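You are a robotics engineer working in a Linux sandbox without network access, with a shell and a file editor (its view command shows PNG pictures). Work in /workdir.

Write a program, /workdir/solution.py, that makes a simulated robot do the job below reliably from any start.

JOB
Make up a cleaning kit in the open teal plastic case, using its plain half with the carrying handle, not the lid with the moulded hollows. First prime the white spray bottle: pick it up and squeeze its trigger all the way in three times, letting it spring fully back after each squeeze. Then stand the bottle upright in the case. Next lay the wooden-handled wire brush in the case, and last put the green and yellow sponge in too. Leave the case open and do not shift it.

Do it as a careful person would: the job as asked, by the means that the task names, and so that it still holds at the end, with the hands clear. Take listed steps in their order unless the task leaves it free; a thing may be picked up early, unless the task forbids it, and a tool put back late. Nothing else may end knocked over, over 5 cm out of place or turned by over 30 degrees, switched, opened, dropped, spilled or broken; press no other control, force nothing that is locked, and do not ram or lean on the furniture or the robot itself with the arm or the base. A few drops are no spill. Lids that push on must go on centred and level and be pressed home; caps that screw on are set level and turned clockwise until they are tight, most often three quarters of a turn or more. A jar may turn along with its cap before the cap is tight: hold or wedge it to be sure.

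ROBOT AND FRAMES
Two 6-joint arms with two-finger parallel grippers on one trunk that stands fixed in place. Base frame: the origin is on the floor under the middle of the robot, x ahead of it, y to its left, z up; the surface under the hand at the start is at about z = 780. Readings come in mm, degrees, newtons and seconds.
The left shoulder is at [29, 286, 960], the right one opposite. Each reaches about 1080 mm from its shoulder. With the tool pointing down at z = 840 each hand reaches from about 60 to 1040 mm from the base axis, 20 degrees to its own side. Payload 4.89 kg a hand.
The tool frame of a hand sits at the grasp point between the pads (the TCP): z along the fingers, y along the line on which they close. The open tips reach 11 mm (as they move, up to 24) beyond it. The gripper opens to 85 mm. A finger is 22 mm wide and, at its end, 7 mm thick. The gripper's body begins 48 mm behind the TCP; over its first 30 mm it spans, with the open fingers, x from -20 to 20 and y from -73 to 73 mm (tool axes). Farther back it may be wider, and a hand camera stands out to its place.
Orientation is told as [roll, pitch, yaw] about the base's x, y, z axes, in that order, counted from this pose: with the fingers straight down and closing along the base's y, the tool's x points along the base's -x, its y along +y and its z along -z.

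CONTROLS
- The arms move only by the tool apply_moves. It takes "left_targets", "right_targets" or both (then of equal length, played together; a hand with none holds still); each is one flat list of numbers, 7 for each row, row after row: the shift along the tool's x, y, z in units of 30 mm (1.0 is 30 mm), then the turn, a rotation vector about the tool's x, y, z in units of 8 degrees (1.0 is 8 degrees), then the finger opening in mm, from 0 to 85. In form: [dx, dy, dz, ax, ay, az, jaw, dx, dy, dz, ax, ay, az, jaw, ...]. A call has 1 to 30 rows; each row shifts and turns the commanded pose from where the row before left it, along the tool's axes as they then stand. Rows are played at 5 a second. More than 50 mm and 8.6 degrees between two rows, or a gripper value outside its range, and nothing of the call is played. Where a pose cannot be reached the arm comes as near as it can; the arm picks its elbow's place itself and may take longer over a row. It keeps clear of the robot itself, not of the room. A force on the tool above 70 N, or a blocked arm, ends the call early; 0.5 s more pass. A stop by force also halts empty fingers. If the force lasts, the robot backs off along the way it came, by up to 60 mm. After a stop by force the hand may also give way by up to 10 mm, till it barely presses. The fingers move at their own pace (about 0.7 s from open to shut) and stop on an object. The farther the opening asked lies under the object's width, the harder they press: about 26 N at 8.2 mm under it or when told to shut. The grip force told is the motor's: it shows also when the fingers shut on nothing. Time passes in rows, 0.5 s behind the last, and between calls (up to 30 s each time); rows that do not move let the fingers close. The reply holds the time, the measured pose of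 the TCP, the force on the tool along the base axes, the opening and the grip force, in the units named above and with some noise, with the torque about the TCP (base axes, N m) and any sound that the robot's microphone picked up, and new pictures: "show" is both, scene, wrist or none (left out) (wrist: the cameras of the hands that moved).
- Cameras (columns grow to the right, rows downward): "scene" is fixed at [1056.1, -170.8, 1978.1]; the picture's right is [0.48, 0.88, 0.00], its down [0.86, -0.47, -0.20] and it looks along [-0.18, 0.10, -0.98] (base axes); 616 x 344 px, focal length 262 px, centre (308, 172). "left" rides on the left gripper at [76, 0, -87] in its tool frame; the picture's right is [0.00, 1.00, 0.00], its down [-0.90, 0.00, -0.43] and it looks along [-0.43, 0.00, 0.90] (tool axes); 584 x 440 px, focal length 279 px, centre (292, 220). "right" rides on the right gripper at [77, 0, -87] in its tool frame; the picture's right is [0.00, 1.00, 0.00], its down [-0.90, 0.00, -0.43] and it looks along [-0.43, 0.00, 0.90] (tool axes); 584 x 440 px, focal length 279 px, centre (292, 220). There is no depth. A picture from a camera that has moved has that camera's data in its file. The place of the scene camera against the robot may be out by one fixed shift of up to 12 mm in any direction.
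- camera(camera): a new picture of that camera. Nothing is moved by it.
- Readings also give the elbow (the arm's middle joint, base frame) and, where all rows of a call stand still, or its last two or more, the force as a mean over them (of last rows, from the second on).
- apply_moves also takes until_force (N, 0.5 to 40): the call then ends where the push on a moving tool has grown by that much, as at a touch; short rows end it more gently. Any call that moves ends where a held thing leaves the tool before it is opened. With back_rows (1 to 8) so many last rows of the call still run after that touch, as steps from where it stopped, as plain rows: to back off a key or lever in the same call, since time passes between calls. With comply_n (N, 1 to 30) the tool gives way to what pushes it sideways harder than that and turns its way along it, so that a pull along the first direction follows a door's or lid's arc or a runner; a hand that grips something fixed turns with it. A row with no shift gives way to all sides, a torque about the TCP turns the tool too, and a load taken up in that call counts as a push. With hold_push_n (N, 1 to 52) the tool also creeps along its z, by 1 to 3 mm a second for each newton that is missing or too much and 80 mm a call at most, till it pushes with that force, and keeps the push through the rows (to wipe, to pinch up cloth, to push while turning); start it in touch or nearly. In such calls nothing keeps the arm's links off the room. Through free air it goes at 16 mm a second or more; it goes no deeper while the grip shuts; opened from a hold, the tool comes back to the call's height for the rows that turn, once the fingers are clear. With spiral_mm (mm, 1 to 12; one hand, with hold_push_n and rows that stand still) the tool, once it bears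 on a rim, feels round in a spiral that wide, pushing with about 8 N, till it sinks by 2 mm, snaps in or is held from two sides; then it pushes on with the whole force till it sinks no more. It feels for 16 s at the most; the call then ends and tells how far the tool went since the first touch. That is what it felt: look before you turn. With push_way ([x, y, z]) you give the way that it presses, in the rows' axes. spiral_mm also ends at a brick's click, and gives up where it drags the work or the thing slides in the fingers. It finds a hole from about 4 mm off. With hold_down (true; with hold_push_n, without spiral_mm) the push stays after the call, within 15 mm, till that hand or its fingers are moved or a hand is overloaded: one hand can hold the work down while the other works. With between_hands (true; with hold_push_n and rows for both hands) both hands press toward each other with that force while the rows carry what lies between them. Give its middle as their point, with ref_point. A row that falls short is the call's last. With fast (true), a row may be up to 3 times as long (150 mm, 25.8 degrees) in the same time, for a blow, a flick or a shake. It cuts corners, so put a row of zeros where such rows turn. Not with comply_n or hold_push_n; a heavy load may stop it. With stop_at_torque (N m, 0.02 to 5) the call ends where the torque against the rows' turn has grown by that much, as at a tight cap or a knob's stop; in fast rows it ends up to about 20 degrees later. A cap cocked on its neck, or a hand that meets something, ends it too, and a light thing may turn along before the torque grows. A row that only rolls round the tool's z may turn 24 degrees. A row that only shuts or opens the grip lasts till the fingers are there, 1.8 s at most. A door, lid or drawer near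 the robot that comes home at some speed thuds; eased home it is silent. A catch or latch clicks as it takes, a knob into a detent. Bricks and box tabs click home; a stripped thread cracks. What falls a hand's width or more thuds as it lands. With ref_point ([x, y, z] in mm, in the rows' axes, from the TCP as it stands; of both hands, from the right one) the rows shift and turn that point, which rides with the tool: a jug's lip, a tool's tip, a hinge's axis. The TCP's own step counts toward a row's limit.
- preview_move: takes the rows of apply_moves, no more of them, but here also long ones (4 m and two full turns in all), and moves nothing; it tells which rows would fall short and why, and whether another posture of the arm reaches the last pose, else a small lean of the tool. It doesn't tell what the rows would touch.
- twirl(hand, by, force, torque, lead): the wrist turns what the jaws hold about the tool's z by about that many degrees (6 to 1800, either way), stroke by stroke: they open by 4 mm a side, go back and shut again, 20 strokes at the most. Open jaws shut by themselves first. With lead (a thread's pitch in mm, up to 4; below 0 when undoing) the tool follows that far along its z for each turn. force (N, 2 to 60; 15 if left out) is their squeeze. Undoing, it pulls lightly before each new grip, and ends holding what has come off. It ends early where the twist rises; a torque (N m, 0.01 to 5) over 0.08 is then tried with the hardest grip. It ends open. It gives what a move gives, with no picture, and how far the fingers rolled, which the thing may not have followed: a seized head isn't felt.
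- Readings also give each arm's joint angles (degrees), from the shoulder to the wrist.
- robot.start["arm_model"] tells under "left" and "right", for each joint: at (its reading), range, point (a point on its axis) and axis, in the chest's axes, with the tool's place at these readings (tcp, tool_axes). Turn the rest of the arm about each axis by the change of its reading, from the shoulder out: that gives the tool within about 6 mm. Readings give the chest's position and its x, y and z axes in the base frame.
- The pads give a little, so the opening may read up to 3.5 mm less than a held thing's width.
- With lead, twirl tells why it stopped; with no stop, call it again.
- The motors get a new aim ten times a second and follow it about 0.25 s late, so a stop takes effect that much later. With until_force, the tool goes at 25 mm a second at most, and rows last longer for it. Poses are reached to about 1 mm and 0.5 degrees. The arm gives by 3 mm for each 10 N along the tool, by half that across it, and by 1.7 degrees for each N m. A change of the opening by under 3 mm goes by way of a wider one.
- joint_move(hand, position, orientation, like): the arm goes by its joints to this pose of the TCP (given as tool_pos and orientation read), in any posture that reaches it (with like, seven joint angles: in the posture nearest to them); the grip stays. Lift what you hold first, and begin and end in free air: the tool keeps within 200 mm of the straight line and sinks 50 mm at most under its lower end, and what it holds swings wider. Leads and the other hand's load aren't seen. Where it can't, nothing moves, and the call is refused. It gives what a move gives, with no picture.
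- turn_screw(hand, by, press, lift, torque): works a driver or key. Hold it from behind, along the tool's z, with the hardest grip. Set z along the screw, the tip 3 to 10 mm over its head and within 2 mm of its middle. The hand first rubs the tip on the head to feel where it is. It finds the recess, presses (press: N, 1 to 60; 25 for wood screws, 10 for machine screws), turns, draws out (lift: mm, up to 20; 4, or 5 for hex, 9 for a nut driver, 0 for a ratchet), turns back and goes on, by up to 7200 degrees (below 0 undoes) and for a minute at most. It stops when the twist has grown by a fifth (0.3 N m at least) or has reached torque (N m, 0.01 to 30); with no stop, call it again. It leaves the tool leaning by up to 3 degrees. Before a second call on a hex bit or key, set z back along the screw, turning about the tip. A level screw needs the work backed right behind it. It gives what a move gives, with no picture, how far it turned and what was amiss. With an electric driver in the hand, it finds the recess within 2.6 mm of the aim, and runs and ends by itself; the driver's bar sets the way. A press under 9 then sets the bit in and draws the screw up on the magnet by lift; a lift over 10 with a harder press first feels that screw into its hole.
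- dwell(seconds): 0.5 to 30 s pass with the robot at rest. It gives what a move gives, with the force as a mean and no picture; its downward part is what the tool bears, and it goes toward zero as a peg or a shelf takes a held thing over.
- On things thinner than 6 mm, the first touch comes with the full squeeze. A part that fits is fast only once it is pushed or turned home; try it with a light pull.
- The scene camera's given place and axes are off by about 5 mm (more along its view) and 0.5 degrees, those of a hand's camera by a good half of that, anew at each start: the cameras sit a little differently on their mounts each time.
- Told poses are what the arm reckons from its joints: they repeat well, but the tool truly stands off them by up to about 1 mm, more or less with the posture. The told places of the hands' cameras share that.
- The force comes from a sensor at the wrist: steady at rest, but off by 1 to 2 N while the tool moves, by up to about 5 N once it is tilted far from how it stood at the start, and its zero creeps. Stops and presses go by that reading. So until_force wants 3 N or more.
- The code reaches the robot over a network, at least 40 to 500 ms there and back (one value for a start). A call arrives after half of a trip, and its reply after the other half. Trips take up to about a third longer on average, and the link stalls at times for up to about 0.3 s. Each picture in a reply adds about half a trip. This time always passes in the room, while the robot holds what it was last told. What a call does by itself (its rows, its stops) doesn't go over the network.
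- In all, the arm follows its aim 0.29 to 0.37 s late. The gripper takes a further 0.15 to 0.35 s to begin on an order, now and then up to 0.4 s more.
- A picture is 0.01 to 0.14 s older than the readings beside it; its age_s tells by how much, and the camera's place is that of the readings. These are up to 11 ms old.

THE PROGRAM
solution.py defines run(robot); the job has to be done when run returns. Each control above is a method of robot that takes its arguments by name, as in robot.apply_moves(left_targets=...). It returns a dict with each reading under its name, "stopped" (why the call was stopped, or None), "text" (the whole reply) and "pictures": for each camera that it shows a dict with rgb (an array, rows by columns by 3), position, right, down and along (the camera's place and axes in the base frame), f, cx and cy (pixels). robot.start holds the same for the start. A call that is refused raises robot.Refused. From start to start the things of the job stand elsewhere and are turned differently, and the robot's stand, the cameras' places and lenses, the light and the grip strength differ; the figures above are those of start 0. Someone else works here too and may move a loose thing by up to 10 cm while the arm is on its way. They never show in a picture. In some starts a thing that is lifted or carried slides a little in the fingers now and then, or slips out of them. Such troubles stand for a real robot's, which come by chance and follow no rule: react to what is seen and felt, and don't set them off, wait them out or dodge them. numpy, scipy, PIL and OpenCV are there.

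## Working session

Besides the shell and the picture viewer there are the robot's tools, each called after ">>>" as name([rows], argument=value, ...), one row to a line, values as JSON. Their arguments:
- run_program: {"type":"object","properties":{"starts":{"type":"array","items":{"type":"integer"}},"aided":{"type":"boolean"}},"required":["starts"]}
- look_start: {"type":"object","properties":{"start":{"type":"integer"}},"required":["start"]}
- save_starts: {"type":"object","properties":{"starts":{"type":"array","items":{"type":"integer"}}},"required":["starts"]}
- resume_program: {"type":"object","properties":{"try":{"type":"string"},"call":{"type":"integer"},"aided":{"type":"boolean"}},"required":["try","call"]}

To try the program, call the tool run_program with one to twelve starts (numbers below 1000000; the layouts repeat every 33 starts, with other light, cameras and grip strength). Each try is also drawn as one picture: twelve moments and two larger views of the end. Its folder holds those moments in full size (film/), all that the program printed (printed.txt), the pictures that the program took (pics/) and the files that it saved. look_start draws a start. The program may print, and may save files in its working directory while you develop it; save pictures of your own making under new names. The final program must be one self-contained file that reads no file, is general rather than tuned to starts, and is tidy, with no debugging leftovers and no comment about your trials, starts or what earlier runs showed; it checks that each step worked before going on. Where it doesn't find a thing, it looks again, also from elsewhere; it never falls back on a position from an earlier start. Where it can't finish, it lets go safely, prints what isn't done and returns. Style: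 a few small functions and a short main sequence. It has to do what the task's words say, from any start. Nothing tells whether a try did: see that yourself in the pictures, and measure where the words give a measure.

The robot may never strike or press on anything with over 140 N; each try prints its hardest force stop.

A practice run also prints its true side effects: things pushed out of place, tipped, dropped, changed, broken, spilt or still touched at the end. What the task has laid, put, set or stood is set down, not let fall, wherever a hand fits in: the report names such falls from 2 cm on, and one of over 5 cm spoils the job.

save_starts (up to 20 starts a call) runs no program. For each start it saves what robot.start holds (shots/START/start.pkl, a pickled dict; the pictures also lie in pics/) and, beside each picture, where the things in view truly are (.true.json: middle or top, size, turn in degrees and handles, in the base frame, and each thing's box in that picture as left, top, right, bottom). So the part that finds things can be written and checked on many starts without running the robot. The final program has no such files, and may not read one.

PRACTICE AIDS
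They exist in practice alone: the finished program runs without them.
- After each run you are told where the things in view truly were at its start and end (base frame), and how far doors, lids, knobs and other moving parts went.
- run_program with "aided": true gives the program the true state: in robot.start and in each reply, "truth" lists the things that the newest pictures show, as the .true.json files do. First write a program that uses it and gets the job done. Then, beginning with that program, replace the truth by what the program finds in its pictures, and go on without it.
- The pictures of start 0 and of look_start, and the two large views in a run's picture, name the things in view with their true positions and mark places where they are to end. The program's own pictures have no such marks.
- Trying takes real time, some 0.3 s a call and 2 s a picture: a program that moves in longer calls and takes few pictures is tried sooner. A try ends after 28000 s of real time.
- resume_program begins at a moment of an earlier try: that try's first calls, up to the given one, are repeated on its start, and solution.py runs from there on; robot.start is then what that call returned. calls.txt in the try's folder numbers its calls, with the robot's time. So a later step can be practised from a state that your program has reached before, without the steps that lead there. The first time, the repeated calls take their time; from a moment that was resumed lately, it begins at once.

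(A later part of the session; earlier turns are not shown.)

```bash
cd /workdir; cat src/d_plan.py; cat dev/lib0.py; cat dev/v4.py
```

```text
# ---------------------------------------------------------------- reach and clearance

# Boxes (x0, x1, y0, y1, z0, z1) that the arms and what they carry have to keep off.
SOLIDS = {
    "bottle": [(-54, 54, -30, 30, 0, 150), (-44, 58, -18, 18, 150, 271)],
    "brush": [(-135, 135, -16, 16, 0, 40)],
    "sponge": [(-48, 48, -33, 33, 0, 32)],
    "tester": [(-150, 150, -105, 105, 0, 76)],
    "case": [(-180, -155, -250, 0, 0, 72), (155, 180, -250, 0, 0, 72), (-180, 180, -250, -230, 0, 72),
             (-180, 180, -250, -212, 0, 60), (-60, 60, -298, -250, 0, 62), (130, 180, -122, 0, 0, 58),
             (-180, 180, -22, 20, 0, 73), (-180, 180, 20, 255, 0, 94),
             (-155, -100, 235, 275, 0, 128), (100, 155, 235, 275, 0, 128)],
}
FLOOR = (-155, 155, -212, -22, 8)       # the plain half's floor in the case's frame, and its height
ROOMY = 20.0                            # more room than this counts no better
TIGHT = 4.0                             # less room than this is too little


def tool(hand_pose):
    """Tool frame for (x, y, z, heading, tilt)."""
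    hand_pose = np.asarray(hand_pose, float)
    return frame(hand_pose[..., :3], hand_pose[..., 3], -hand_pose[..., 4]) * [-1, 1, -1, 1]


def shifted(pose, up=0, back=0):
    moved = pose.copy()
    moved[..., :3, 3] += np.array([0, 0, up]) - back * pose[..., :3, 2]
    return moved


def shoulder(hand):
    return np.array([60, 420 * SIDE[hand], 960.0])


def arm_plane(hand, pose):
    """The wrist's place, and the heading of the upright plane in which the arm bends."""
    wrist = pose[..., :3, 3] - 242 * pose[..., :3, 2]
    span = wrist - shoulder(hand)
    swing = np.arcsin(134 / np.maximum(np.hypot(span[..., 0], span[..., 1]), 134))
    return wrist, heading(span) + SIDE[hand] * np.degrees(swing)


def hand_pose_of(hand, pose):
    """(x, y, z, heading, tilt) of a tool frame, with the heading that the wrist can roll to."""
    plane = arm_plane(hand, pose)[1]
    ahead = np.cross(pose[:3, 1], [0, 0, 1])
    tilt = np.degrees(np.arctan2(ahead @ pose[:3, 2], -pose[2, 2]))
    return np.r_[pose[:3, 3], plane + wrap(heading(ahead) - plane), tilt]


def moved_balls(pose, balls):
    centres = apply(pose, balls[:, :3])
    return np.concatenate([centres, np.broadcast_to(balls[:, 3:], centres.shape[:-1] + (1,))], -1)


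def hand_balls(jaw):
    """Balls (x, y, z, radius) that cover the camera, the gripper's body and its fingers."""
    half, out = jaw / 2, 13 * (1 - (jaw / 85) ** 2)
    finger = [(x, half + 6, z + out, 8) for x in (-5, 5) for z in (3, -10, -23)]
    finger += [(x, half + 20, out - 45, 12) for x in (-4, 4)] + [(0, half / 2 + 41, -58, 12), (0, 56, -76, 14)]
    body = [(80, 0, -100, 24), (0, 0, -122, 44), (-42, 0, -100, 24), (0, 0, -80, 32), (0, 0, -180, 44)]
    return np.array(body + finger + [(x, -y, z, r) for x, y, z, r in finger], float)


def thing_balls(name):
    return np.array([(x, 0, z, radius) for x0, x1, _, radius, z0, z1 in SOLIDS[name]
                     for x in np.linspace(x0 + radius, x1 - radius, int((x1 - x0) / 25))
                     for z in np.arange(z0 + 15, z1, 50)])


def arm_balls(hand, pose, jaw):
    """Balls that cover the arm at these tool frames, and its margin to its own limits and the bench."""
    wrist, plane = arm_plane(hand, pose)
    out, left = np.moveaxis(frame(yaw=plane)[..., :3, :2], -1, 0)
    link = np.cross(pose[..., :3, 2], left)
    link /= np.linalg.norm(link, axis=-1, keepdims=True)
    bend = wrist - 100 * link + 134 * SIDE[hand] * left
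    span = bend - shoulder(hand)
    stretch = np.linalg.norm(span, axis=-1, keepdims=True)
    along = (stretch ** 2 + 425 ** 2 - 392 ** 2) / (2 * stretch)
    rise = np.sqrt(np.maximum(425 ** 2 - along ** 2, 0))
    elbow = shoulder(hand) + (along * span + rise * np.cross(span, left)) / stretch
    links = [wrist, wrist - 100 * link] + [bend + share * (elbow - bend) for share in (0, .2, .4, .6, .8, 1)]
    links = np.insert(np.stack(links, -2), 3, 62, axis=-1)
    balls = np.concatenate([moved_balls(pose, hand_balls(jaw)), links], -2)
    roll = np.degrees(np.arccos(np.clip(-(pose[..., :3, 0] * link).sum(-1), -1, 1)))
    splay = np.degrees(np.arcsin(np.abs((pose[..., :3, 2] * left).sum(-1))))
    own_gap = (np.linalg.norm(balls[..., :2, :3] - bend[..., None, :], axis=-1) - balls[..., :2, 3]).min(-1) - 60
    height = np.where(balls[..., 3] > 20, balls[..., 2] - balls[..., 3] - BENCH - 15, ROOMY).min(-1)
    limits = [816 - stretch[..., 0], stretch[..., 0] - 300, 4 * (174 - roll), 4 * (68 - splay), own_gap, height]
    return balls, np.min(limits, 0)


def box_gap(points, low, high):
    beyond = np.maximum(low - points, points - high)
    return np.linalg.norm(np.maximum(beyond, 0), axis=-1) + np.minimum(beyond.max(-1), 0)


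def clearance(balls, things):
    """The least gap between each set of balls and the things."""
    gap = np.full(balls.shape[:-1], ROOMY)
    for name, pose in things.items():
        boxes = np.array(SOLIDS[name], float)
        local = (balls[..., :3] - pose[:3, 3]) @ pose[:3, :3]
        margin = balls[..., 3:] + ROOMY
        near = ((local > boxes[:, ::2].min(0) - margin) & (local < boxes[:, 1::2].max(0) + margin)).all(-1)
        gaps = np.min([box_gap(local[near], box[::2], box[1::2]) for box in boxes], 0) - balls[..., 3][near]
        gap[near] = np.minimum(gap[near], gaps)
    return gap.min(-1)


def room(hand, poses, jaw, things):
    """The margin that the arm has to everything at each of these tool frames."""
    balls, margin = arm_balls(hand, poses, jaw)
    near = margin > 0
    margin[near] = np.minimum(margin[near], clearance(balls[near], things))
    return margin


# ---------------------------------------------------------------- planning

def grasps(height, tilts, ahead=lambda tilt: 0):
    """Tool frames in a thing's frame: closing across it, the camera on either side."""
    return tool([(ahead(tilt), 0, height, turn, tilt * (-1 if turn else 1)) for tilt in tilts for turn in (0, 180)])


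GRASPS = {"bottle": grasps(255, range(-70, 71, 10), lambda tilt: max(-3, -tilt / 4)),
          "brush": grasps(33, range(-40, 41, 10), lambda tilt: 20 - tilt / 10),
          "sponge": grasps(28, range(-40, 41, 10), lambda tilt: -tilt / 5)}
WIDTH = {"bottle": 24, "brush": 28, "sponge": 60}
OPENING = {"bottle": (70, 60), "brush": (56, 42), "sponge": (85, 72)}   # to take it, to let it go
SKEWS = {"bottle": (0, -10, 10, -20, 20, -30, 30, -40, 40), "brush": (0,), "sponge": (0,)}
ORDER = ("bottle", "brush", "sponge")


def without(things, name):
    return {other: pose for other, pose in things.items() if other != name}


def taking_room(hand, name, places, holds, things):
    """Margin for taking a thing from each place (rows) with each hold (columns)."""
    poses, others = places[:, None] @ holds, without(things, name)
    margin = room(hand, poses, OPENING[name][0], others)
    near = margin > 0
    for step in (shifted(poses[near], back=70), shifted(poses[near], up=35)):
        margin[near] = np.minimum(margin[near], room(hand, step, OPENING[name][0], others))
    return margin


def berths(name, holds, things):
    """Places on the case's floor, and the right arm's margin for each with each hold."""
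    if name == "brush":
        spots = grid(range(-12, 13, 6), range(-177, -56, 8), [0, -4, 4, -8, 8, 180, 176, 184, 172, 188])
    else:
        spots = grid(range(-110, 111, 20), range(-171, -62, 12), range(0, 360, 15))
    places = things["case"] @ frame(np.insert(spots[:, :2], 2, FLOOR[4], axis=1), spots[:, 2])
    others = without(things, name)
    own = clearance(moved_balls(places, thing_balls(name)), others)
    places, own = places[own > 0], own[own > 0]
    margins = [room("right", shifted(places[:, None] @ holds, up), OPENING[name][1], others) for up in (0, 90)]
    return places, np.minimum(np.min(margins, 0), own[:, None])


def plan_berths(names, holds, things):
    """Places for the first of these things, with margins that allow for those that follow it."""
    places, margin = berths(names[0], holds, things)
    chance = np.random.default_rng(0)
    chosen = np.argsort(-np.minimum(margin.max(1, initial=-99), 14) + 3 * chance.random(len(margin)))[:300]
    places, margin = places[chosen], margin[chosen]
    stages, outlook = [(names[0], places)], np.full(len(places), ROOMY)
    for name, count in zip(names[1:], (150, 400) if len(names) > 2 else (1500,)):
        spots, fits = berths(name, GRASPS[name], without(things, names[0]))
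        chosen = np.argsort(-np.minimum(fits, 14).ravel() + 6 * chance.random(fits.size))[:count]
        spot, hold = np.unravel_index(chosen, fits.shape)
        balls = np.concatenate([arm_balls("right", spots[spot] @ GRASPS[name][hold], OPENING[name][1])[0],
                                moved_balls(spots[spot], thing_balls(name))], 1)
        outlook = np.minimum(outlook[..., None], fits[spot, hold])
        for axis, (earlier, poses) in enumerate(stages):
            gaps = np.array([clearance(balls, {earlier: pose}) for pose in poses])
            outlook = np.minimum(outlook, np.expand_dims(gaps, tuple(k for k in range(len(stages)) if k != axis)))
        stages.append((name, spots[spot]))
    outlook = outlook.max(tuple(range(1, outlook.ndim)), initial=-99)
    return places, np.minimum(margin, outlook[:, None] + 3)


import numpy as np, pickle, time, os
from scipy.spatial.transform import Rotation as Rot
R0=np.diag([-1.,1,-1])
def ori2R(o): return Rot.from_euler('xyz',o,degrees=True).as_matrix()@R0
def R2ori(R): return Rot.from_matrix(R@R0).as_euler('xyz',degrees=True)
def toolR(az,tilt,roll=0):
    return Rot.from_euler('yz',[-tilt,az],degrees=True).as_matrix()@R0@Rot.from_euler('z',roll,degrees=True).as_matrix()
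def unit(az): return np.array([np.cos(np.radians(az)),np.sin(np.radians(az)),0])
class Bot:
    def __init__(s,robot):
        s.r=robot;s.st=robot.start;s.jaw={h:min(85,s.st[h+'_grip_width']) for h in('left','right')};s.n=0
    def pose(s,h): return np.array(s.st[h+'_tool_pos']),ori2R(s.st[h+'_orientation'])
    def upd(s,r):
        s.st={**s.st,**r};return r
    def move(s,h,p,R=None,jaw=None,step=45,turn=8,**kw):
        p0,Ra=s.pose(h);p=np.array(p,float)
        if R is None:R=Ra
        if jaw is not None:s.jaw[h]=jaw
        rv=Rot.from_matrix(Ra.T@R).as_rotvec(degrees=True)
        n=int(max(1,np.ceil(np.linalg.norm(p-p0)/step),np.ceil(np.linalg.norm(rv)/turn)))
        rows=[]
        for k in range(n):
            Rk=Ra@Rot.from_rotvec(rv*k/n,degrees=True).as_matrix()
            rows.append([*(Rk.T@(p-p0)/n/30),*(rv/n/8),s.jaw[h]])
        for k in range(0,n,30):
            r=s.upd(s.r.apply_moves(**{h+'_targets':[float(v) for x in rows[k:k+30] for v in x]},**kw))
            if r['stopped']:print('STOP',r['stopped']);break
        p1,R1=s.pose(h)
        print(h,'t',r['time'],'err',(p1-p).round(1),round(np.degrees(Rot.from_matrix(R1.T@R).magnitude()),1),'F',r[h+'_contact_force'],'T',r[h+'_wrist_torque'],'w',r[h+'_grip_width'],r[h+'_grasp_force'],'q',r[h+'_joint angles'])
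        return r
    def grip(s,h,w,n=1):
        s.jaw[h]=w
        r=s.upd(s.r.apply_moves(**{h+'_targets':[0,0,0,0,0,0,w]*n}))
        print(h,'grip',w,'t',r['time'],'F',r[h+'_contact_force'],'T',r[h+'_wrist_torque'],'w',r[h+'_grip_width'],r[h+'_grasp_force'],r['stopped'])
        return r
    def snap(s,c,name=None):
        r=s.r.camera(camera=c);s.n+=1
        pickle.dump({'pic':r['pictures'][c],'truth':r.get('truth'),'cam':c},open(f'snap_{s.n:03d}_{name or c}.pkl','wb'))
        return r
def truth(r): return {t['name']:t for t in r['truth']}
from t_cal import *
from rect import rect,unit
import importlib
def cal(pic,tool):
    v=View(pic);g=np.log(cv2.GaussianBlur(pic['rgb'].max(2).astype(np.float32),(0,0),.8)+20)
    xn,xf,zt,h,ho=9.4,-9.4,10.45,42,50;t=np.linspace(0,1,8)[:,None]
    edges=[((xf+3,h,zt),(xn-3,h,zt),(0,-.7,0)),((xn,h+1,zt),(xn,h+5,zt),(0,0,1)),((xf,h,zt-3),(xf,h,-20),(0,-.7,0)),((xn,ho,zt-2),(xn,ho,zt-8),(0,.7,.3))]
    P=np.vstack([np.array(a)*(1-t)+np.array(b)*t for a,b,_ in edges]);N=np.repeat([e[2] for e in edges],8,0)
    P,N=np.vstack([P,P*[1,-1,1]]),np.vstack([N,N*[1,-1,1]]);S=grid(*[np.arange(-8,8.1,.5)]*3)
    val=lambda Q:map_coordinates(g,np.moveaxis(v.project(apply(tool,Q))[0],-1,0)[::-1],order=1)
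    return S[np.clip(val(S[:,None]+P+N)-val(S[:,None]+P-N),-.2,.9).mean(1).argmax()]
def calpic(d,k,s):
    sn=mm.snap(d,k);h=sn['cam'];pic=dict(sn['pic'])
    if h=='scene':return pic
    st=pickle.load(open(f'shots/{s}/start.pkl','rb'));p0=st['pictures'][h]
    S=cal(p0,toolof(p0,st,h));pic['position']=pic['position']-toolof(pic,st,h)[:3,:3]@S;return pic
if __name__=='__main__':
    C=tmat('case',mm.start_truth(0)['case']);a=[]
    for k,z in((12,72),(12,8),(13,8)):
        a.append(rect(calpic('runs/003_start0',k,0),C[:3,3]+[0,0,z],C[:3,0],C[:3,1],(-200,200),(-310,30),1.5))
    C=tmat('case',mm.start_truth(3)['case'])
    a.append(rect(calpic('runs/005_start3',2,3),C[:3,3]+[0,0,72],C[:3,0],C[:3,1],(-200,200),(-310,30),1.5))
    T=tmat('tester',mm.start_truth(0)['tester'])
    a.append(rect(calpic('runs/003_start0',11,0),T[:3,3]+[0,0,70],T[:3,0],T[:3,1],(-200,200),(-170,170),1.5))
    a.append(rect(calpic('runs/005_start0',1,0),T[:3,3]+[0,0,70],T[:3,0],T[:3,1],(-200,200),(-170,170),1.5))
    mont(a,3,'view/a.png');print(T[:3,3])
```

```bash
cd /workdir; cat dev/t_see.py dev/t_plan.py dev/t_cal.py dev/models.py dev/mont.py dev/snaps.py dev/rect.py dev/v3.py; cat dev/e3.py dev/e2.py
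```

```text
import sys,time,pickle
sys.path.insert(0,'/workdir/dev')
import models as mm
exec(''.join(open(f'/workdir/src/{f}.py').read() for f in('a_head','b_shapes','c_see')))
def tmat(n,p):
    F=frame(p[:3],p[3])
    return F@frame([0,127,0]) if n=='case' else F
def fingermask(v,pic):
    d=(cv2.GaussianBlur(pic['rgb'].max(2),(0,0),1)<45).astype(np.uint8);d[:250]=0
    v.open[cv2.dilate(d,np.ones((9,9)))>0]=0
if __name__=='__main__':
  for s in range(12):
    T=mm.start_truth(s);pics=[mm.snap(f'runs/005_start{s}',k)['pic'] for k in(1,2,3)]
    vs=[View(p) for p in pics]
    for v,p in zip(vs[:2],pics):fingermask(v,p)
    out=[]
    for n,parts in LOOKS.items():
        t=time.time();st=25 if n in('case','tester') else 10
        P,sc,a=search(parts,vs,np.eye(4),grid(np.arange(350,1350,st),np.arange(-750,700,st),[BENCH]))
        P,sc,a=refine(parts,P,vs[:2],steps=(2,1))
        if n in T:
            E=np.linalg.inv(tmat(n,T[n]))@P;y=heading(E[:3,0])
            if n in('sponge','tester'): y=wrap(2*y)/2
            out.append(f'{n} {E[0,3]:.0f},{E[1,3]:.0f},{y:.0f} q{sc/a:.2f} {time.time()-t:.1f}s')
    print(s,' | '.join(out))
from t_see import *
exec(open('/workdir/src/d_plan.py').read())
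def things_of(s):
    T=mm.start_truth(s);th={n:tmat(n,p) for n,p in T.items()}
    th['tester']=frame(T['sponge'][:3]+[200,164,0],45)
    return th
def rel(th,P):
    E=np.linalg.inv(th['case'])@P;return int(E[0,3]),int(E[1,3]),int(round(heading(E[:3,0])))
if __name__=='__main__':
  for s in map(int,sys.argv[1:]) if sys.argv[1:] else range(33):
    th=things_of(s);out=[];t=time.time()
    for k,n in enumerate(ORDER):
        G=GRASPS[n]
        if n=='bottle':G=G[G[:,0,2]>-.01]
        pl,m=plan_berths(ORDER[k:],G,th)
        i,j=np.unravel_index(m.argmax(),m.shape);hp=hand_pose_of('right',pl[i]@G[j])
        direct=np.minimum(m.max(0),taking_room('right',n,th[n][None],G,th)[0]).max()
        anyp=max(taking_room(h,n,th[n]@frame(yaw=np.array(SKEWS[n])),GRASPS[n],th).max() for h in SIDE)
        out.append(f'{n[:2]} {m.max():.0f} {rel(th,pl[i])} az{hp[3]:.0f} t{hp[4]:.0f} dir{direct:.0f} any{anyp:.0f}');th[n]=pl[i]
    print(s,' | '.join(out),f'{time.time()-t:.0f}s',flush=True)
from t_see import *
from scipy.ndimage import map_coordinates
from lib0 import ori2R
from mont import mont
def calib(pic,tool,w=85.2,dbg=False):
    v=View(pic);g=cv2.GaussianBlur(pic['rgb'].max(2).astype(np.float32),(0,0),.7)
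    h=w/2;t=np.linspace(0,1,8)[:,None]
    edges=[((-9,h,11),(9,h,11),(0,0,.9)),((11,h+1,11),(11,h+5,11),(0,0,.9)),((-11,h,9),(-11,h,-20),(0,-.6,0))]
    P=np.vstack([np.array(a)*(1-t)+np.array(b)*t for a,b,_ in edges]);N=np.repeat([e[2] for e in edges],8,0)
    P=np.vstack([P,P*[1,-1,1]]);N=np.vstack([N,N*[1,-1,1]])
    S=grid(*[np.arange(-8,8.1,.5)]*3)
    def val(Q): return map_coordinates(g,np.moveaxis(v.project(apply(tool,Q))[0],-1,0)[::-1],order=1)
    sc=np.clip(np.log((val(S[:,None]+P+N)+20)/(val(S[:,None]+P-N)+20)),-.2,.9).mean(1)
    k=sc.argmax()
    if dbg:
        im=cv2.resize(pic['rgb'][...,::-1],None,fx=3,fy=3,interpolation=cv2.INTER_CUBIC)
        for p in v.project(apply(tool,P+S[k]))[0]:cv2.circle(im,np.int32((p+.5)*3).tolist(),2,(0,0,255),-1)
        return im[700:1200,350:1400]
    return S[k],round(float(sc[k]),2)
def toolof(pic,st,h):
    # tool pose from the camera's pose and the start's mount
    def cam(p): 
        F=np.eye(4);F[:3,:3]=np.array([p['right'],p['down'],p['along']]).T;F[:3,3]=p['position'];return F
    T=np.eye(4);T[:3,:3]=ori2R(st[h+'_orientation']);T[:3,3]=st[h+'_tool_pos']
    return cam(pic)@np.linalg.inv(cam(st['pictures'][h]))@T
if __name__=='__main__':
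    ims=[]
    for s in range(12):
        st=pickle.load(open(f'shots/{s}/start.pkl','rb'));o=[]
        for k,h in((1,'left'),(2,'right')):
            for pic in(st['pictures'][h],mm.snap(f'runs/005_start{s}',k)['pic']):
                o+=calib(pic,toolof(pic,st,h))
            if s in(0,4):ims.append(calib(pic,toolof(pic,st,h),dbg=True))
        print(s,*o)
    mont(ims,2,'view/a.png')
import numpy as np, cv2, pickle, glob, json
def unit(az): return np.array([np.cos(np.radians(az)),np.sin(np.radians(az)),0])
def block(x0,x1,y0,y1,z0,z1,r=0):
    a=np.radians(np.arange(4)[:,None]*90+[0,30,60,90])
    x=np.array([x1-r,x0+r,x0+r,x1-r])[:,None]+r*np.cos(a);y=np.array([y1-r,y1-r,y0+r,y0+r])[:,None]+r*np.sin(a)
    return np.array([(u,v,z) for u,v in zip(x.ravel(),y.ravel()) for z in(z0,z1)])
def rings(*rs):
    a=np.radians(np.arange(0,360,22.5))
    return np.concatenate([np.c_[rx*np.cos(a),ry*np.sin(a),0*a+z] for z,rx,ry in rs])
def slab(outline,h): return np.array([(x,y,z) for x,z in outline for y in(-h,h)],float)
M={
'bottle':[('label',rings((0,52,28),(88,53,29))),('white',rings((88,53,29),(105,51,27),(150,26,19))),('white',rings((150,26,19),(178,14,14))),('white',rings((178,13.5,13.5),(205,13.5,13.5))),
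 ('orange',rings((205,16.5,16.5),(225,16.5,16.5))),('orange',rings((225,11,11),(238,11,11))),('orange',slab([(32,246),(41,246),(47,219),(38,219),(38,199),(44,199)],6)),
 ('white',slab([(-42,228),(-35,261),(-25,267),(45,270),(45,248),(5,237),(-36,225)],12)),('orange',block(45,58,-8,8,250,266))],
'brush':[('bristle',block(8,126,-10,10,0,20)),('beech',block(-3,133,-14,14,25,35,12)),('beech',block(-133,0,-10,10,28,36,9))],
'sponge':[('yellow',block(-45,45,-30,30,0,22,6)),('green',block(-45,45,-30,30,22,32,6))],
'case':[('teal',block(-178,178,-122,122,8,70,25)),('teal',block(-178,178,132,376,12,80,25)),('teal',block(-58,58,-168,-122,45,60,15))],
'tester':[('slate',block(-140,140,-95,95,70,72))]}
def proj(pic,P):
    d=P-pic['position'];z=d@pic['along']
    return np.stack([pic['cx']+pic['f']*(d@pic['right'])/z,pic['cy']+pic['f']*(d@pic['down'])/z],-1)
def place(P,pose):
    u=unit(pose[3]);return P@np.array([u,[-u[1],u[0],0],[0,0,1]])+pose[:3]
def tposes(things):
    T={t['name']:t for t in things};o={}
    if 'spray bottle' in T:
        t=T['spray bottle'];a=t['yaw']+180;o['bottle']=np.r_[np.array(t['centre'])-2*unit(a)-[0,0,135],a]
    if 'wire brush' in T:
        t=T['wire brush'];o['brush']=np.r_[np.array(t['centre'])-[0,0,20],t['yaw']]
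    if 'sponge' in T:
        t=T['sponge'];c=np.array(t['corners']);e=c[0]-c[1]+c[3]-c[2];f=c[1]-c[2]+c[0]-c[3]
        if np.hypot(*f[:2])>np.hypot(*e[:2]):e=f
        o['sponge']=np.r_[np.array(t['centre'])-[0,0,16],np.degrees(np.arctan2(e[1],e[0]))]
    if 'tool case' in T:
        t=T['tool case'];o['case']=np.r_[np.array(t['centre'])+24*unit(t['yaw']+90)-[0,0,36],t['yaw']]
    if 'tester test key' in T:
        o['tester']=np.r_[np.array(T['tester test key']['centre'])*[1,1,0]+[0,0,780]+65*unit(45)+47*unit(-45),45]
    return o
def start_truth(s):
    o={}
    for c in('left','right','scene'): o.update(tposes(json.load(open(f'/workdir/shots/{s%33}/pics/000_{c}.true.json'))['things']))
    return o
def snap(d,k): return pickle.load(open(glob.glob(f'{d}/snap_{k:03d}*')[0],'rb'))
def labels(pic,poses,M=M):
    L=np.zeros(pic['rgb'].shape[:2],np.uint8);names=['none'];parts=[]
    for n,p in poses.items():
        for c,P in M[n]:
            W=place(P,p)
            if ((W-pic['position'])@pic['along']).min()>20: parts.append((-np.linalg.norm(W.mean(0)-pic['position'])-(1000 if n in('case','tester') else 0),c,W))
    for _,c,W in sorted(parts,key=lambda x:x[0]):
        if c not in names:names.append(c)
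        cv2.fillConvexPoly(L,cv2.convexHull(np.round((proj(pic,W)-.5)*16).astype(np.int32)),names.index(c),shift=4)
    return L,names
import sys,cv2,numpy as np,pickle
def mont(ims,cols,out):
    h=max(i.shape[0] for i in ims); w=max(i.shape[1] for i in ims)
    rows=(len(ims)+cols-1)//cols
    M=np.zeros((rows*h,cols*w,3),np.uint8)
    for k,i in enumerate(ims):
        r,c=divmod(k,cols); M[r*h:r*h+i.shape[0],c*w:c*w+i.shape[1]]=i
    cv2.imwrite(out,M)
if __name__=='__main__':
    for g in range(4):
        ims=[]
        for s in range(g*9,g*9+9):
            d=pickle.load(open(f'shots/{s}/start.pkl','rb'))
            i=cv2.cvtColor(d['pictures']['scene']['rgb'],cv2.COLOR_RGB2BGR).copy()
            cv2.putText(i,str(s),(5,20),0,0.7,(0,255,255),2); ims.append(i)
        mont(ims,3,f'view/scenes{g}.png')
import sys,glob,pickle,cv2,numpy as np
from mont import mont
d=sys.argv[1];idx=[int(a) for a in sys.argv[3:]]
fs=sorted(glob.glob(d+'/snap_*.pkl'))
ims=[]
for k,f in enumerate(fs):
    if idx and k+1 not in idx: continue
    s=pickle.load(open(f,'rb'));i=cv2.cvtColor(s['pic']['rgb'],cv2.COLOR_RGB2BGR)
    if s['cam']!='scene': i=i[::-1,::-1].copy()
    cv2.putText(i,f.split('snap_')[-1][:-4],(5,20),0,0.6,(0,255,255),2);ims.append(i)
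mont(ims,3,sys.argv[2])
import pickle,cv2,numpy as np,glob
from mont import mont
def unit(az): return np.array([np.cos(np.radians(az)),np.sin(np.radians(az)),0])
def proj(pic,P):
    d=P-pic['position'];z=d@pic['along']
    return np.stack([pic['cx']+pic['f']*(d@pic['right'])/z,pic['cy']+pic['f']*(d@pic['down'])/z],-1)
def rect(pic,o,u,v,ur,vr,sc=3,grid=20):
    U,V=np.meshgrid(np.arange(ur[0],ur[1],1/sc),np.arange(vr[1],vr[0],-1/sc))
    P=np.array(o,float)+U[...,None]*u+V[...,None]*v
    m=proj(pic,P).astype(np.float32)-0.5
    im=cv2.remap(cv2.cvtColor(pic['rgb'],cv2.COLOR_RGB2BGR),m[...,0],m[...,1],cv2.INTER_CUBIC)
    ov=im.copy()
    for a in range(int(np.ceil(ur[0]/grid))*grid,ur[1],grid):
        x=int((a-ur[0])*sc);cv2.line(ov,(x,0),(x,im.shape[0]),(255,0,0),1)
    for a in range(int(np.ceil(vr[0]/grid))*grid,vr[1],grid):
        y=int((vr[1]-a)*sc);cv2.line(ov,(0,y),(im.shape[1],y),(255,0,0),1)
    im=cv2.addWeighted(im,.65,ov,.35,0)
    for a in range(int(np.ceil(ur[0]/grid))*grid,ur[1],grid):
        cv2.putText(im,str(a),(int((a-ur[0])*sc),12),0,.4,(0,0,255),1)
    for a in range(int(np.ceil(vr[0]/grid))*grid,vr[1],grid):
        cv2.putText(im,str(a),(0,int((vr[1]-a)*sc)),0,.4,(0,0,255),1)
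    return im
def snap(d,k): return pickle.load(open(glob.glob(f'{d}/snap_{k:03d}*')[0],'rb'))
if __name__=='__main__':
    d='runs/003_start0';Z=np.array([0,0,1.])
    a=[rect(snap(d,k)['pic'],[738,-5,780],unit(24+(90 if k==1 else 0)),Z,(-70,70),(0,290),3,10 if 0 else 20) for k in (4,6,5,1)]
    mont(a,4,'view/a.png')
    a=[rect(snap(d,10)['pic'],[705,332,780],unit(27),Z,(-150,150),(-10,60),3),rect(snap(d,11)['pic'],[705,332,814],unit(27),unit(117),(-150,150),(-35,35),3)]
    c=[rect(snap(d,12)['pic'],[969,-408,z],unit(-19),unit(71),(-220,220),(-200,200),2) for z in(852,788)]
    mont([np.vstack(a)],1,'view/b.png');mont(c,2,'view/c.png')
from t_see import *
from mont import mont
PAL={'wood':(60,90,110),'teal':(160,160,0),'pale teal':(255,255,100),'green':(0,200,0),'yellow':(0,230,230),'orange':(0,110,255),'beech':(255,0,255),'white':(255,255,255),'slate':(140,80,80)}
def classes(v):
    im=np.zeros(v.open.shape+(3,),np.uint8)
    for n,c in PAL.items(): im[v.evidence[n]>0]=c
    im[v.open==0]//=3
    return im
if __name__=='__main__':
    ims=[]
    for s,k in((2,1),(4,1),(8,1),(10,1),(9,1),(10,2)):
        p=mm.snap(f'runs/005_start{s}',k)['pic'];v=View(p);print(s,k,v.wood)
        ims.append(np.vstack([p['rgb'][:330,:,::-1],classes(v)[:330]]))
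    mont(ims,3,'view/a.png')
def run(robot):
    b=Bot(robot)
    b.move('left',[560,220,1300],toolR(-5,12))
    b.move('right',[620,-260,1300],toolR(5,12))
    for c in('left','right','scene'): b.snap(c)
    if abs(robot.start['left_tool_pos'][0]-533.2)<.2:
        b.move('right',[450,-330,1200],toolR(45,65))
        for az,w in((-45,24),(45,24),(45,70)):
            b.move('left',[680,-80,1130],toolR(az,0),jaw=w);b.grip('left',w,2);r=b.snap('right')
            pickle.dump(b.pose('left'),open(f'pose_{b.n}.pkl','wb'))
def tr(b,c='left'):
    r=b.snap(c);T=truth(r)
    for n in T:
        if 'bottle' in n: print('   ',{k:v for k,v in T[n].items() if k in('name','centre','yaw','tilt','now','foot_top_z')})
def run(robot):
    b=Bot(robot);T=truth(robot.start);B=T['spray bottle'];az=(B['yaw']+360)%360-180
    c=np.array(B['centre'])-2*unit(az);c[2]=780
    b.move('left',[450,350,1150],toolR(-30,30))
    R=toolR(az,45);g=c+[0,0,260]-4*unit(az)
    b.move('right',[600,-200,1180],R)
    b.move('right',g-80*R[:,2],R,jaw=70);b.snap('right')
    b.move('right',g,R);b.grip('right',0);b.snap('right')
    print(robot.dwell(seconds=.5)['right_contact_force'])
    r=b.move('right',g+[0,0,50],R);print(robot.dwell(seconds=.5)['text']);tr(b,'right')
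    az=25;g=np.array([650,-80,780+260+50.]);R=toolR(az,45)
    b.move('right',g,R)
    n=g+4*unit(az)-[0,0,260]
    p=n+15*unit(az)+[0,0,207];L=toolR(az-90,85)
    b.move('left',p-130*L[:,2],L);tr(b)
    b.move('left',p-8*L[:,2],L);tr(b);b.snap('scene')
    for w in(70,64,60,56,52,48,44,40,0,70,0,70,0,70):
        r=b.grip('left',w,3);print(r['right_contact_force'],r['right_wrist_torque'],r['right_grip_width'],[l for l in r['text'].split('\n') if 'sound' in l or 'hear' in l]);tr(b)
    b.move('left',p-130*L[:,2],L,jaw=85)
    b.move('left',[450,350,1150],toolR(-30,30))
    C=np.array(T['teal tool case']['top']);R=toolR(-10,45)
    b.move('right',g+[0,0,60],toolR(az,45))
    b.move('right',C+[0,0,360],R);tr(b,'right')
    b.move('right',C+[0,0,275],R)
    r=b.move('right',C+[0,0,245],R,until_force=4,step=5);print(r['text'])
    b.grip('right',60);tr(b,'right')
    b.move('right',b.pose('right')[0]-90*R[:,2],R);tr(b,'right')
```

View /workdir/start0/pics/000_scene.png

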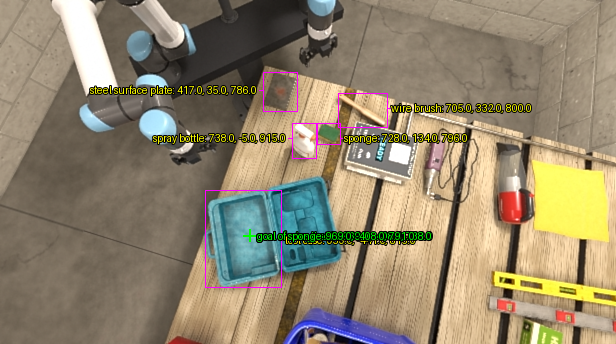

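```bash
cd /workdir; python3 dev/v3.py; cat runs/004_start0/printed.txt | cut -c1-260 | head -90
```

```text
2 1 [7.8915253e-02 2.6060241e-01 1.7344077e+02]
4 1 [1.01117544e-01 2.07333565e-01 1.94293793e+02]
8 1 [1.3339719e-01 2.5359416e-01 1.7138751e+02]
10 1 [1.16616435e-01 2.30301708e-01 1.68065994e+02]
9 1 [1.3975321e-01 2.7392843e-01 1.6126500e+02]
10 2 [1.2741387e-01 2.3074296e-01 1.6537363e+02]
left t 1.9 err [ 0.3 -0.3 -0.6] 0.3 F [0.6, 0.1, 0.1] T [-0.01, 0.08, -0.01] w 85.2 0.0 q [-26.1, -33.7, 0.0, 121.7, 106.1, 65.4, -52.0]
right t 3.9 err [-0.9  0.2  0.4] 0.4 F [-1.2, 1.6, -2.1] T [-0.02, -0.37, -0.11] w 85.2 0.1 q [2.7, -8.6, 0.0, 112.8, 147.1, 75.5, -15.5]
right t 5.8 err [0.3 0.6 0.4] 0.4 F [-0.9, 1.5, -1.7] T [-0.05, -0.29, -0.09] w 70.4 0.0 q [20.7, 16.9, 0.0, 98.7, 160.7, 87.3, -2.3]
right t 7.0 err [ 0.2 -0.2  0.3] 0.3 F [-1.1, 1.9, -1.5] T [-0.09, -0.29, -0.14] w 70.4 0.1 q [21.2, 27.4, 0.0, 92.7, 165.0, 88.2, -1.9]
right grip 0 t 8.8 F [-0.9, 1.2, -1.1] T [-0.09, -0.25, -0.1] w 23.9 25.9 None
[-0.8, 1.3, -1.6]
right t 11.2 err [0.6 0.  0.1] 0.4 F [-0.4, 1.9, -10.7] T [0.0, -0.38, -0.09] w 23.9 25.7 q [21.0, 24.3, 0.0, 89.3, 158.6, 87.8, -2.3]
time: 12.3
left_tool_pos: [450.3, 349.6, 1149.9]
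left_orientation: [0.1, -30.2, -29.9]
left_contact_force: [-0.2, 0.4, 0.4]
left_mean force: [0.04, 0.36, 0.48]
left_wrist_torque: [-0.04, 0.0, 0.0]
left_grip_width: 85.2
left_grasp_force: 0.0
left_joint angles: [-26.1, -33.7, 0.0, 121.6, 106.1, 65.5, -51.9]
left_elbow: [-149.2, 310.0, 1314.0]
right_tool_pos: [732.9, -7.7, 1089.7]
right_orientation: [0.2, -45.1, 24.1]
right_contact_force: [-1.5, 1.7, -9.7]
right_mean force: [-1.5, 1.79, -10.08]
right_wrist_torque: [-0.08, -0.33, -0.14]
right_grip_width: 23.9
right_grasp_force: 25.9
right_joint angles: [21.0, 24.3, 0.0, 89.4, 158.8, 87.6, -2.2]
right_elbow: [220.9, -350.8, 1346.8]
chest position: [0.2, 0.1, 960.0]
chest axes: [[1.0, 0.0, -0.0002], [0.0, 1.0, 0.0], [0.0002, 0.0, 1.0]]
    {'name': 'spray bottle', 'centre': [739.0, -4.0, 964.0], 'yaw': -155.0, 'tilt': 0, 'foot_top_z': [829.0, 1100.0]}
right t 13.7 err [-1.1  0.1  0.1] 0.2 F [-0.7, 1.4, -10.4] T [-0.03, -0.34, -0.1] w 23.9 25.8 q [16.5, 10.3, 0.0, 108.2, 163.4, 84.2, -5.9]
left t 16.2 err [-2.1  0.2 -0.6] 0.4 F [0.3, 0.0, 1.0] T [0.07, 0.05, -0.05] w 85.2 0.0 q [2.8, 34.2, 0.0, 115.7, 228.4, 28.4, -10.2]
    {'name': 'spray bottle', 'centre': [656.0, -77.0, 964.0], 'yaw': -155.0, 'tilt': 0, 'foot_top_z': [829.0, 1100.0]}
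    {'name': 'spray bottle trigger', 'centre': [689.0, -62.0, 1055.0], 'now': -0.0}
left t 17.6 err [-0.1 -0.8  0.2] 0.6 F [0.6, 0.3, 0.8] T [0.03, 0.04, -0.09] w 85.2 0.0 q [14.3, 43.9, 0.0, 97.4, 223.6, 39.2, -5.7]
    {'name': 'spray bottle', 'centre': [656.0, -77.0, 964.0], 'yaw': -155.0, 'tilt': 0, 'foot_top_z': [829.0, 1099.0]}
    {'name': 'spray bottle trigger', 'centre': [689.0, -62.0, 1055.0], 'now': -0.0}
left grip 70 t 19.6 F [0.4, 0.2, 0.8] T [0.06, 0.01, -0.07] w 70.4 0.1 None
[-1.4, 1.6, -9.0] [-0.09, -0.25, -0.13] 23.9 []
    {'name': 'spray bottle', 'centre': [656.0, -76.0, 964.0], 'yaw': -155.0, 'tilt': 0, 'foot_top_z': [829.0, 1099.0]}
    {'name': 'spray bottle trigger', 'centre': [689.0, -61.0, 1055.0], 'now': -0.0}
left grip 64 t 21.2 F [0.0, -0.2, 1.0] T [0.08, 0.02, -0.03] w 64.5 0.3 None
[-1.0, 1.8, -9.5] [-0.11, -0.28, -0.14] 23.9 []
    {'name': 'spray bottle', 'centre': [656.0, -76.0, 964.0], 'yaw': -155.0, 'tilt': 0, 'foot_top_z': [829.0, 1099.0]}
    {'name': 'spray bottle trigger', 'centre': [689.0, -61.0, 1055.0], 'now': -0.0}
left grip 60 t 22.9 F [-1.3, -0.2, 1.0] T [0.1, 0.05, -0.21] w 62.9 5.8 None
[0.6, 1.9, -9.2] [-0.05, -0.38, 0.03] 23.9 []
    {'name': 'spray bottle', 'centre': [656.0, -76.0, 964.0], 'yaw': -155.0, 'tilt': 0, 'foot_top_z': [829.0, 1100.0]}
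    {'name': 'spray bottle trigger', 'centre': [689.0, -61.0, 1055.0], 'now': -0.0}
left grip 56 t 25.1 F [-2.6, -0.3, 0.8] T [0.09, 0.04, -0.09] w 60.1 9.7 None
[1.9, 1.8, -9.0] [-0.08, -0.51, -0.17] 23.9 []
    {'name': 'spray bottle', 'centre': [659.0, -76.0, 965.0], 'yaw': -155.0, 'tilt': 1, 'foot_top_z': [829.0, 1101.0]}
    {'name': 'spray bottle trigger', 'centre': [688.0, -63.0, 1056.0], 'now': 5.8}
left grip 52 t 26.9 F [-4.4, -0.3, 0.9] T [0.09, 0.02, -0.39] w 56.7 12.1 None
[4.2, 1.8, -7.8] [-0.09, -0.51, 0.09] 23.9 ['heard: click']
    {'name': 'spray bottle', 'centre': [661.0, -75.0, 965.0], 'yaw': -155.0, 'tilt': 2, 'foot_top_z': [828.0, 1102.0]}
    {'name': 'spray bottle trigger', 'centre': [687.0, -63.0, 1056.0], 'now': 11.6}
left grip 48 t 29.1 F [-6.3, 0.4, 0.7] T [0.06, -0.04, -0.42] w 53.6 14.6 None
[6.5, 0.8, -6.5] [-0.14, -0.47, 0.1] 23.9 []
    {'name': 'spray bottle', 'centre': [663.0, -75.0, 965.0], 'yaw': -155.0, 'tilt': 3, 'foot_top_z': [827.0, 1103.0]}
    {'name': 'spray bottle trigger', 'centre': [685.0, -65.0, 1057.0], 'now': 17.5}
left grip 44 t 30.5 F [-7.1, 0.1, 0.8] T [0.06, -0.02, -0.33] w 52.1 21.4 None
[6.7, 0.8, -7.2] [-0.12, -0.61, -0.06] 23.9 []
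    {'name': 'spray bottle', 'centre': [665.0, -75.0, 965.0], 'yaw': -155.0, 'tilt': 4, 'foot_top_z': [826.0, 1103.0]}
    {'name': 'spray bottle trigger', 'centre': [685.0, -65.0, 1057.0], 'now': 20.0}
left grip 40 t 32.0 F [-7.4, 0.3, 0.9] T [0.06, -0.04, -0.31] w 52.1 21.3 None
[6.9, 0.7, -7.4] [-0.1, -0.62, -0.04] 23.9 []
    {'name': 'spray bottle', 'centre': [665.0, -75.0, 965.0], 'yaw': -155.0, 'tilt': 4, 'foot_top_z': [826.0, 1103.0]}
    {'name': 'spray bottle trigger', 'centre': [685.0, -65.0, 1057.0], 'now': 20.0}
left grip 0 t 33.4 F [-7.2, 0.2, 0.7] T [0.03, -0.05, -0.31] w 52.1 21.0 None
[6.8, 0.9, -7.1] [-0.12, -0.6, -0.06] 23.9 []
    {'name': 'spray bottle', 'centre': [665.0, -75.0, 965.0], 'yaw': -155.0, 'tilt': 4, 'foot_top_z': [826.0, 1103.0]}
    {'name': 'spray bottle trigger', 'centre': [685.0, -65.0, 1057.0], 'now': 20.0}
left grip 70 t 36.5 F [1.4, 0.4, 0.8] T [0.07, 0.05, -0.04] w 70.4 0.3 None
[-2.0, 1.5, -9.6] [-0.13, -0.21, -0.14] 23.9 []
    {'name': 'spray bottle', 'centre': [660.0, -75.0, 964.0], 'yaw': -155.0, 'tilt': 3, 'foot_top_z': [826.0, 1101.0]}
    {'name': 'spray bottle trigger', 'centre': [689.0, -61.0, 1056.0], 'now': -0.0}
left grip 0 t 38.9 F [-2.6, 4.8, 0.5] T [-0.14, 0.17, -0.12] w 50.8 25.6 None
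[2.2, -3.2, -7.5] [-0.19, -0.52, -0.16] 23.9 ['heard: click']
    {'name': 'spray bottle', 'centre': [666.0, -76.0, 965.0], 'yaw': -156.0, 'tilt': 5, 'foot_top_z': [826.0, 1104.0]}
    {'name': 'spray bottle trigger', 'centre': [684.0, -67.0, 1057.0], 'now': 20.0}
left grip 70 t 41.8 F [3.2, -0.4, 1.3] T [0.11, 0.06, -0.07] w 70.4 0.7 None
[-3.2, 1.8, -9.6] [-0.13, -0.03, -0.06] 23.9 []
    {'name': 'spray bottle', 'centre': [661.0, -74.0, 963.0], 'yaw': -155.0, 'tilt': 4, 'foot_top_z': [825.0, 1102.0]}
    {'name': 'spray bottle trigger', 'centre': [689.0, -61.0, 1056.0], 'now': -0.0}
left grip 0 t 43.8 F [-1.3, 4.6, 1.3] T [-0.03, 0.18, -0.02] w 49.9 26.0 None
[0.8, -2.4, -8.4] [-0.21, -0.43, -0.26] 23.9 ['heard: click']
    {'name': 'spray bottle', 'centre': [665.0, -76.0, 965.0], 'yaw': -156.0, 'tilt': 5, 'foot_top_z': [825.0, 1104.0]}
    {'name': 'spray bottle trigger', 'centre': [684.0, -66.0, 1057.0], 'now': 20.0}
left grip 70 t 46.5 F [3.3, -0.1, -0.3] T [0.02, 0.06, -0.09] w 70.7 1.3 None
[-4.2, 1.8, -8.9] [-0.1, -0.18, -0.12] 23.9 []
```

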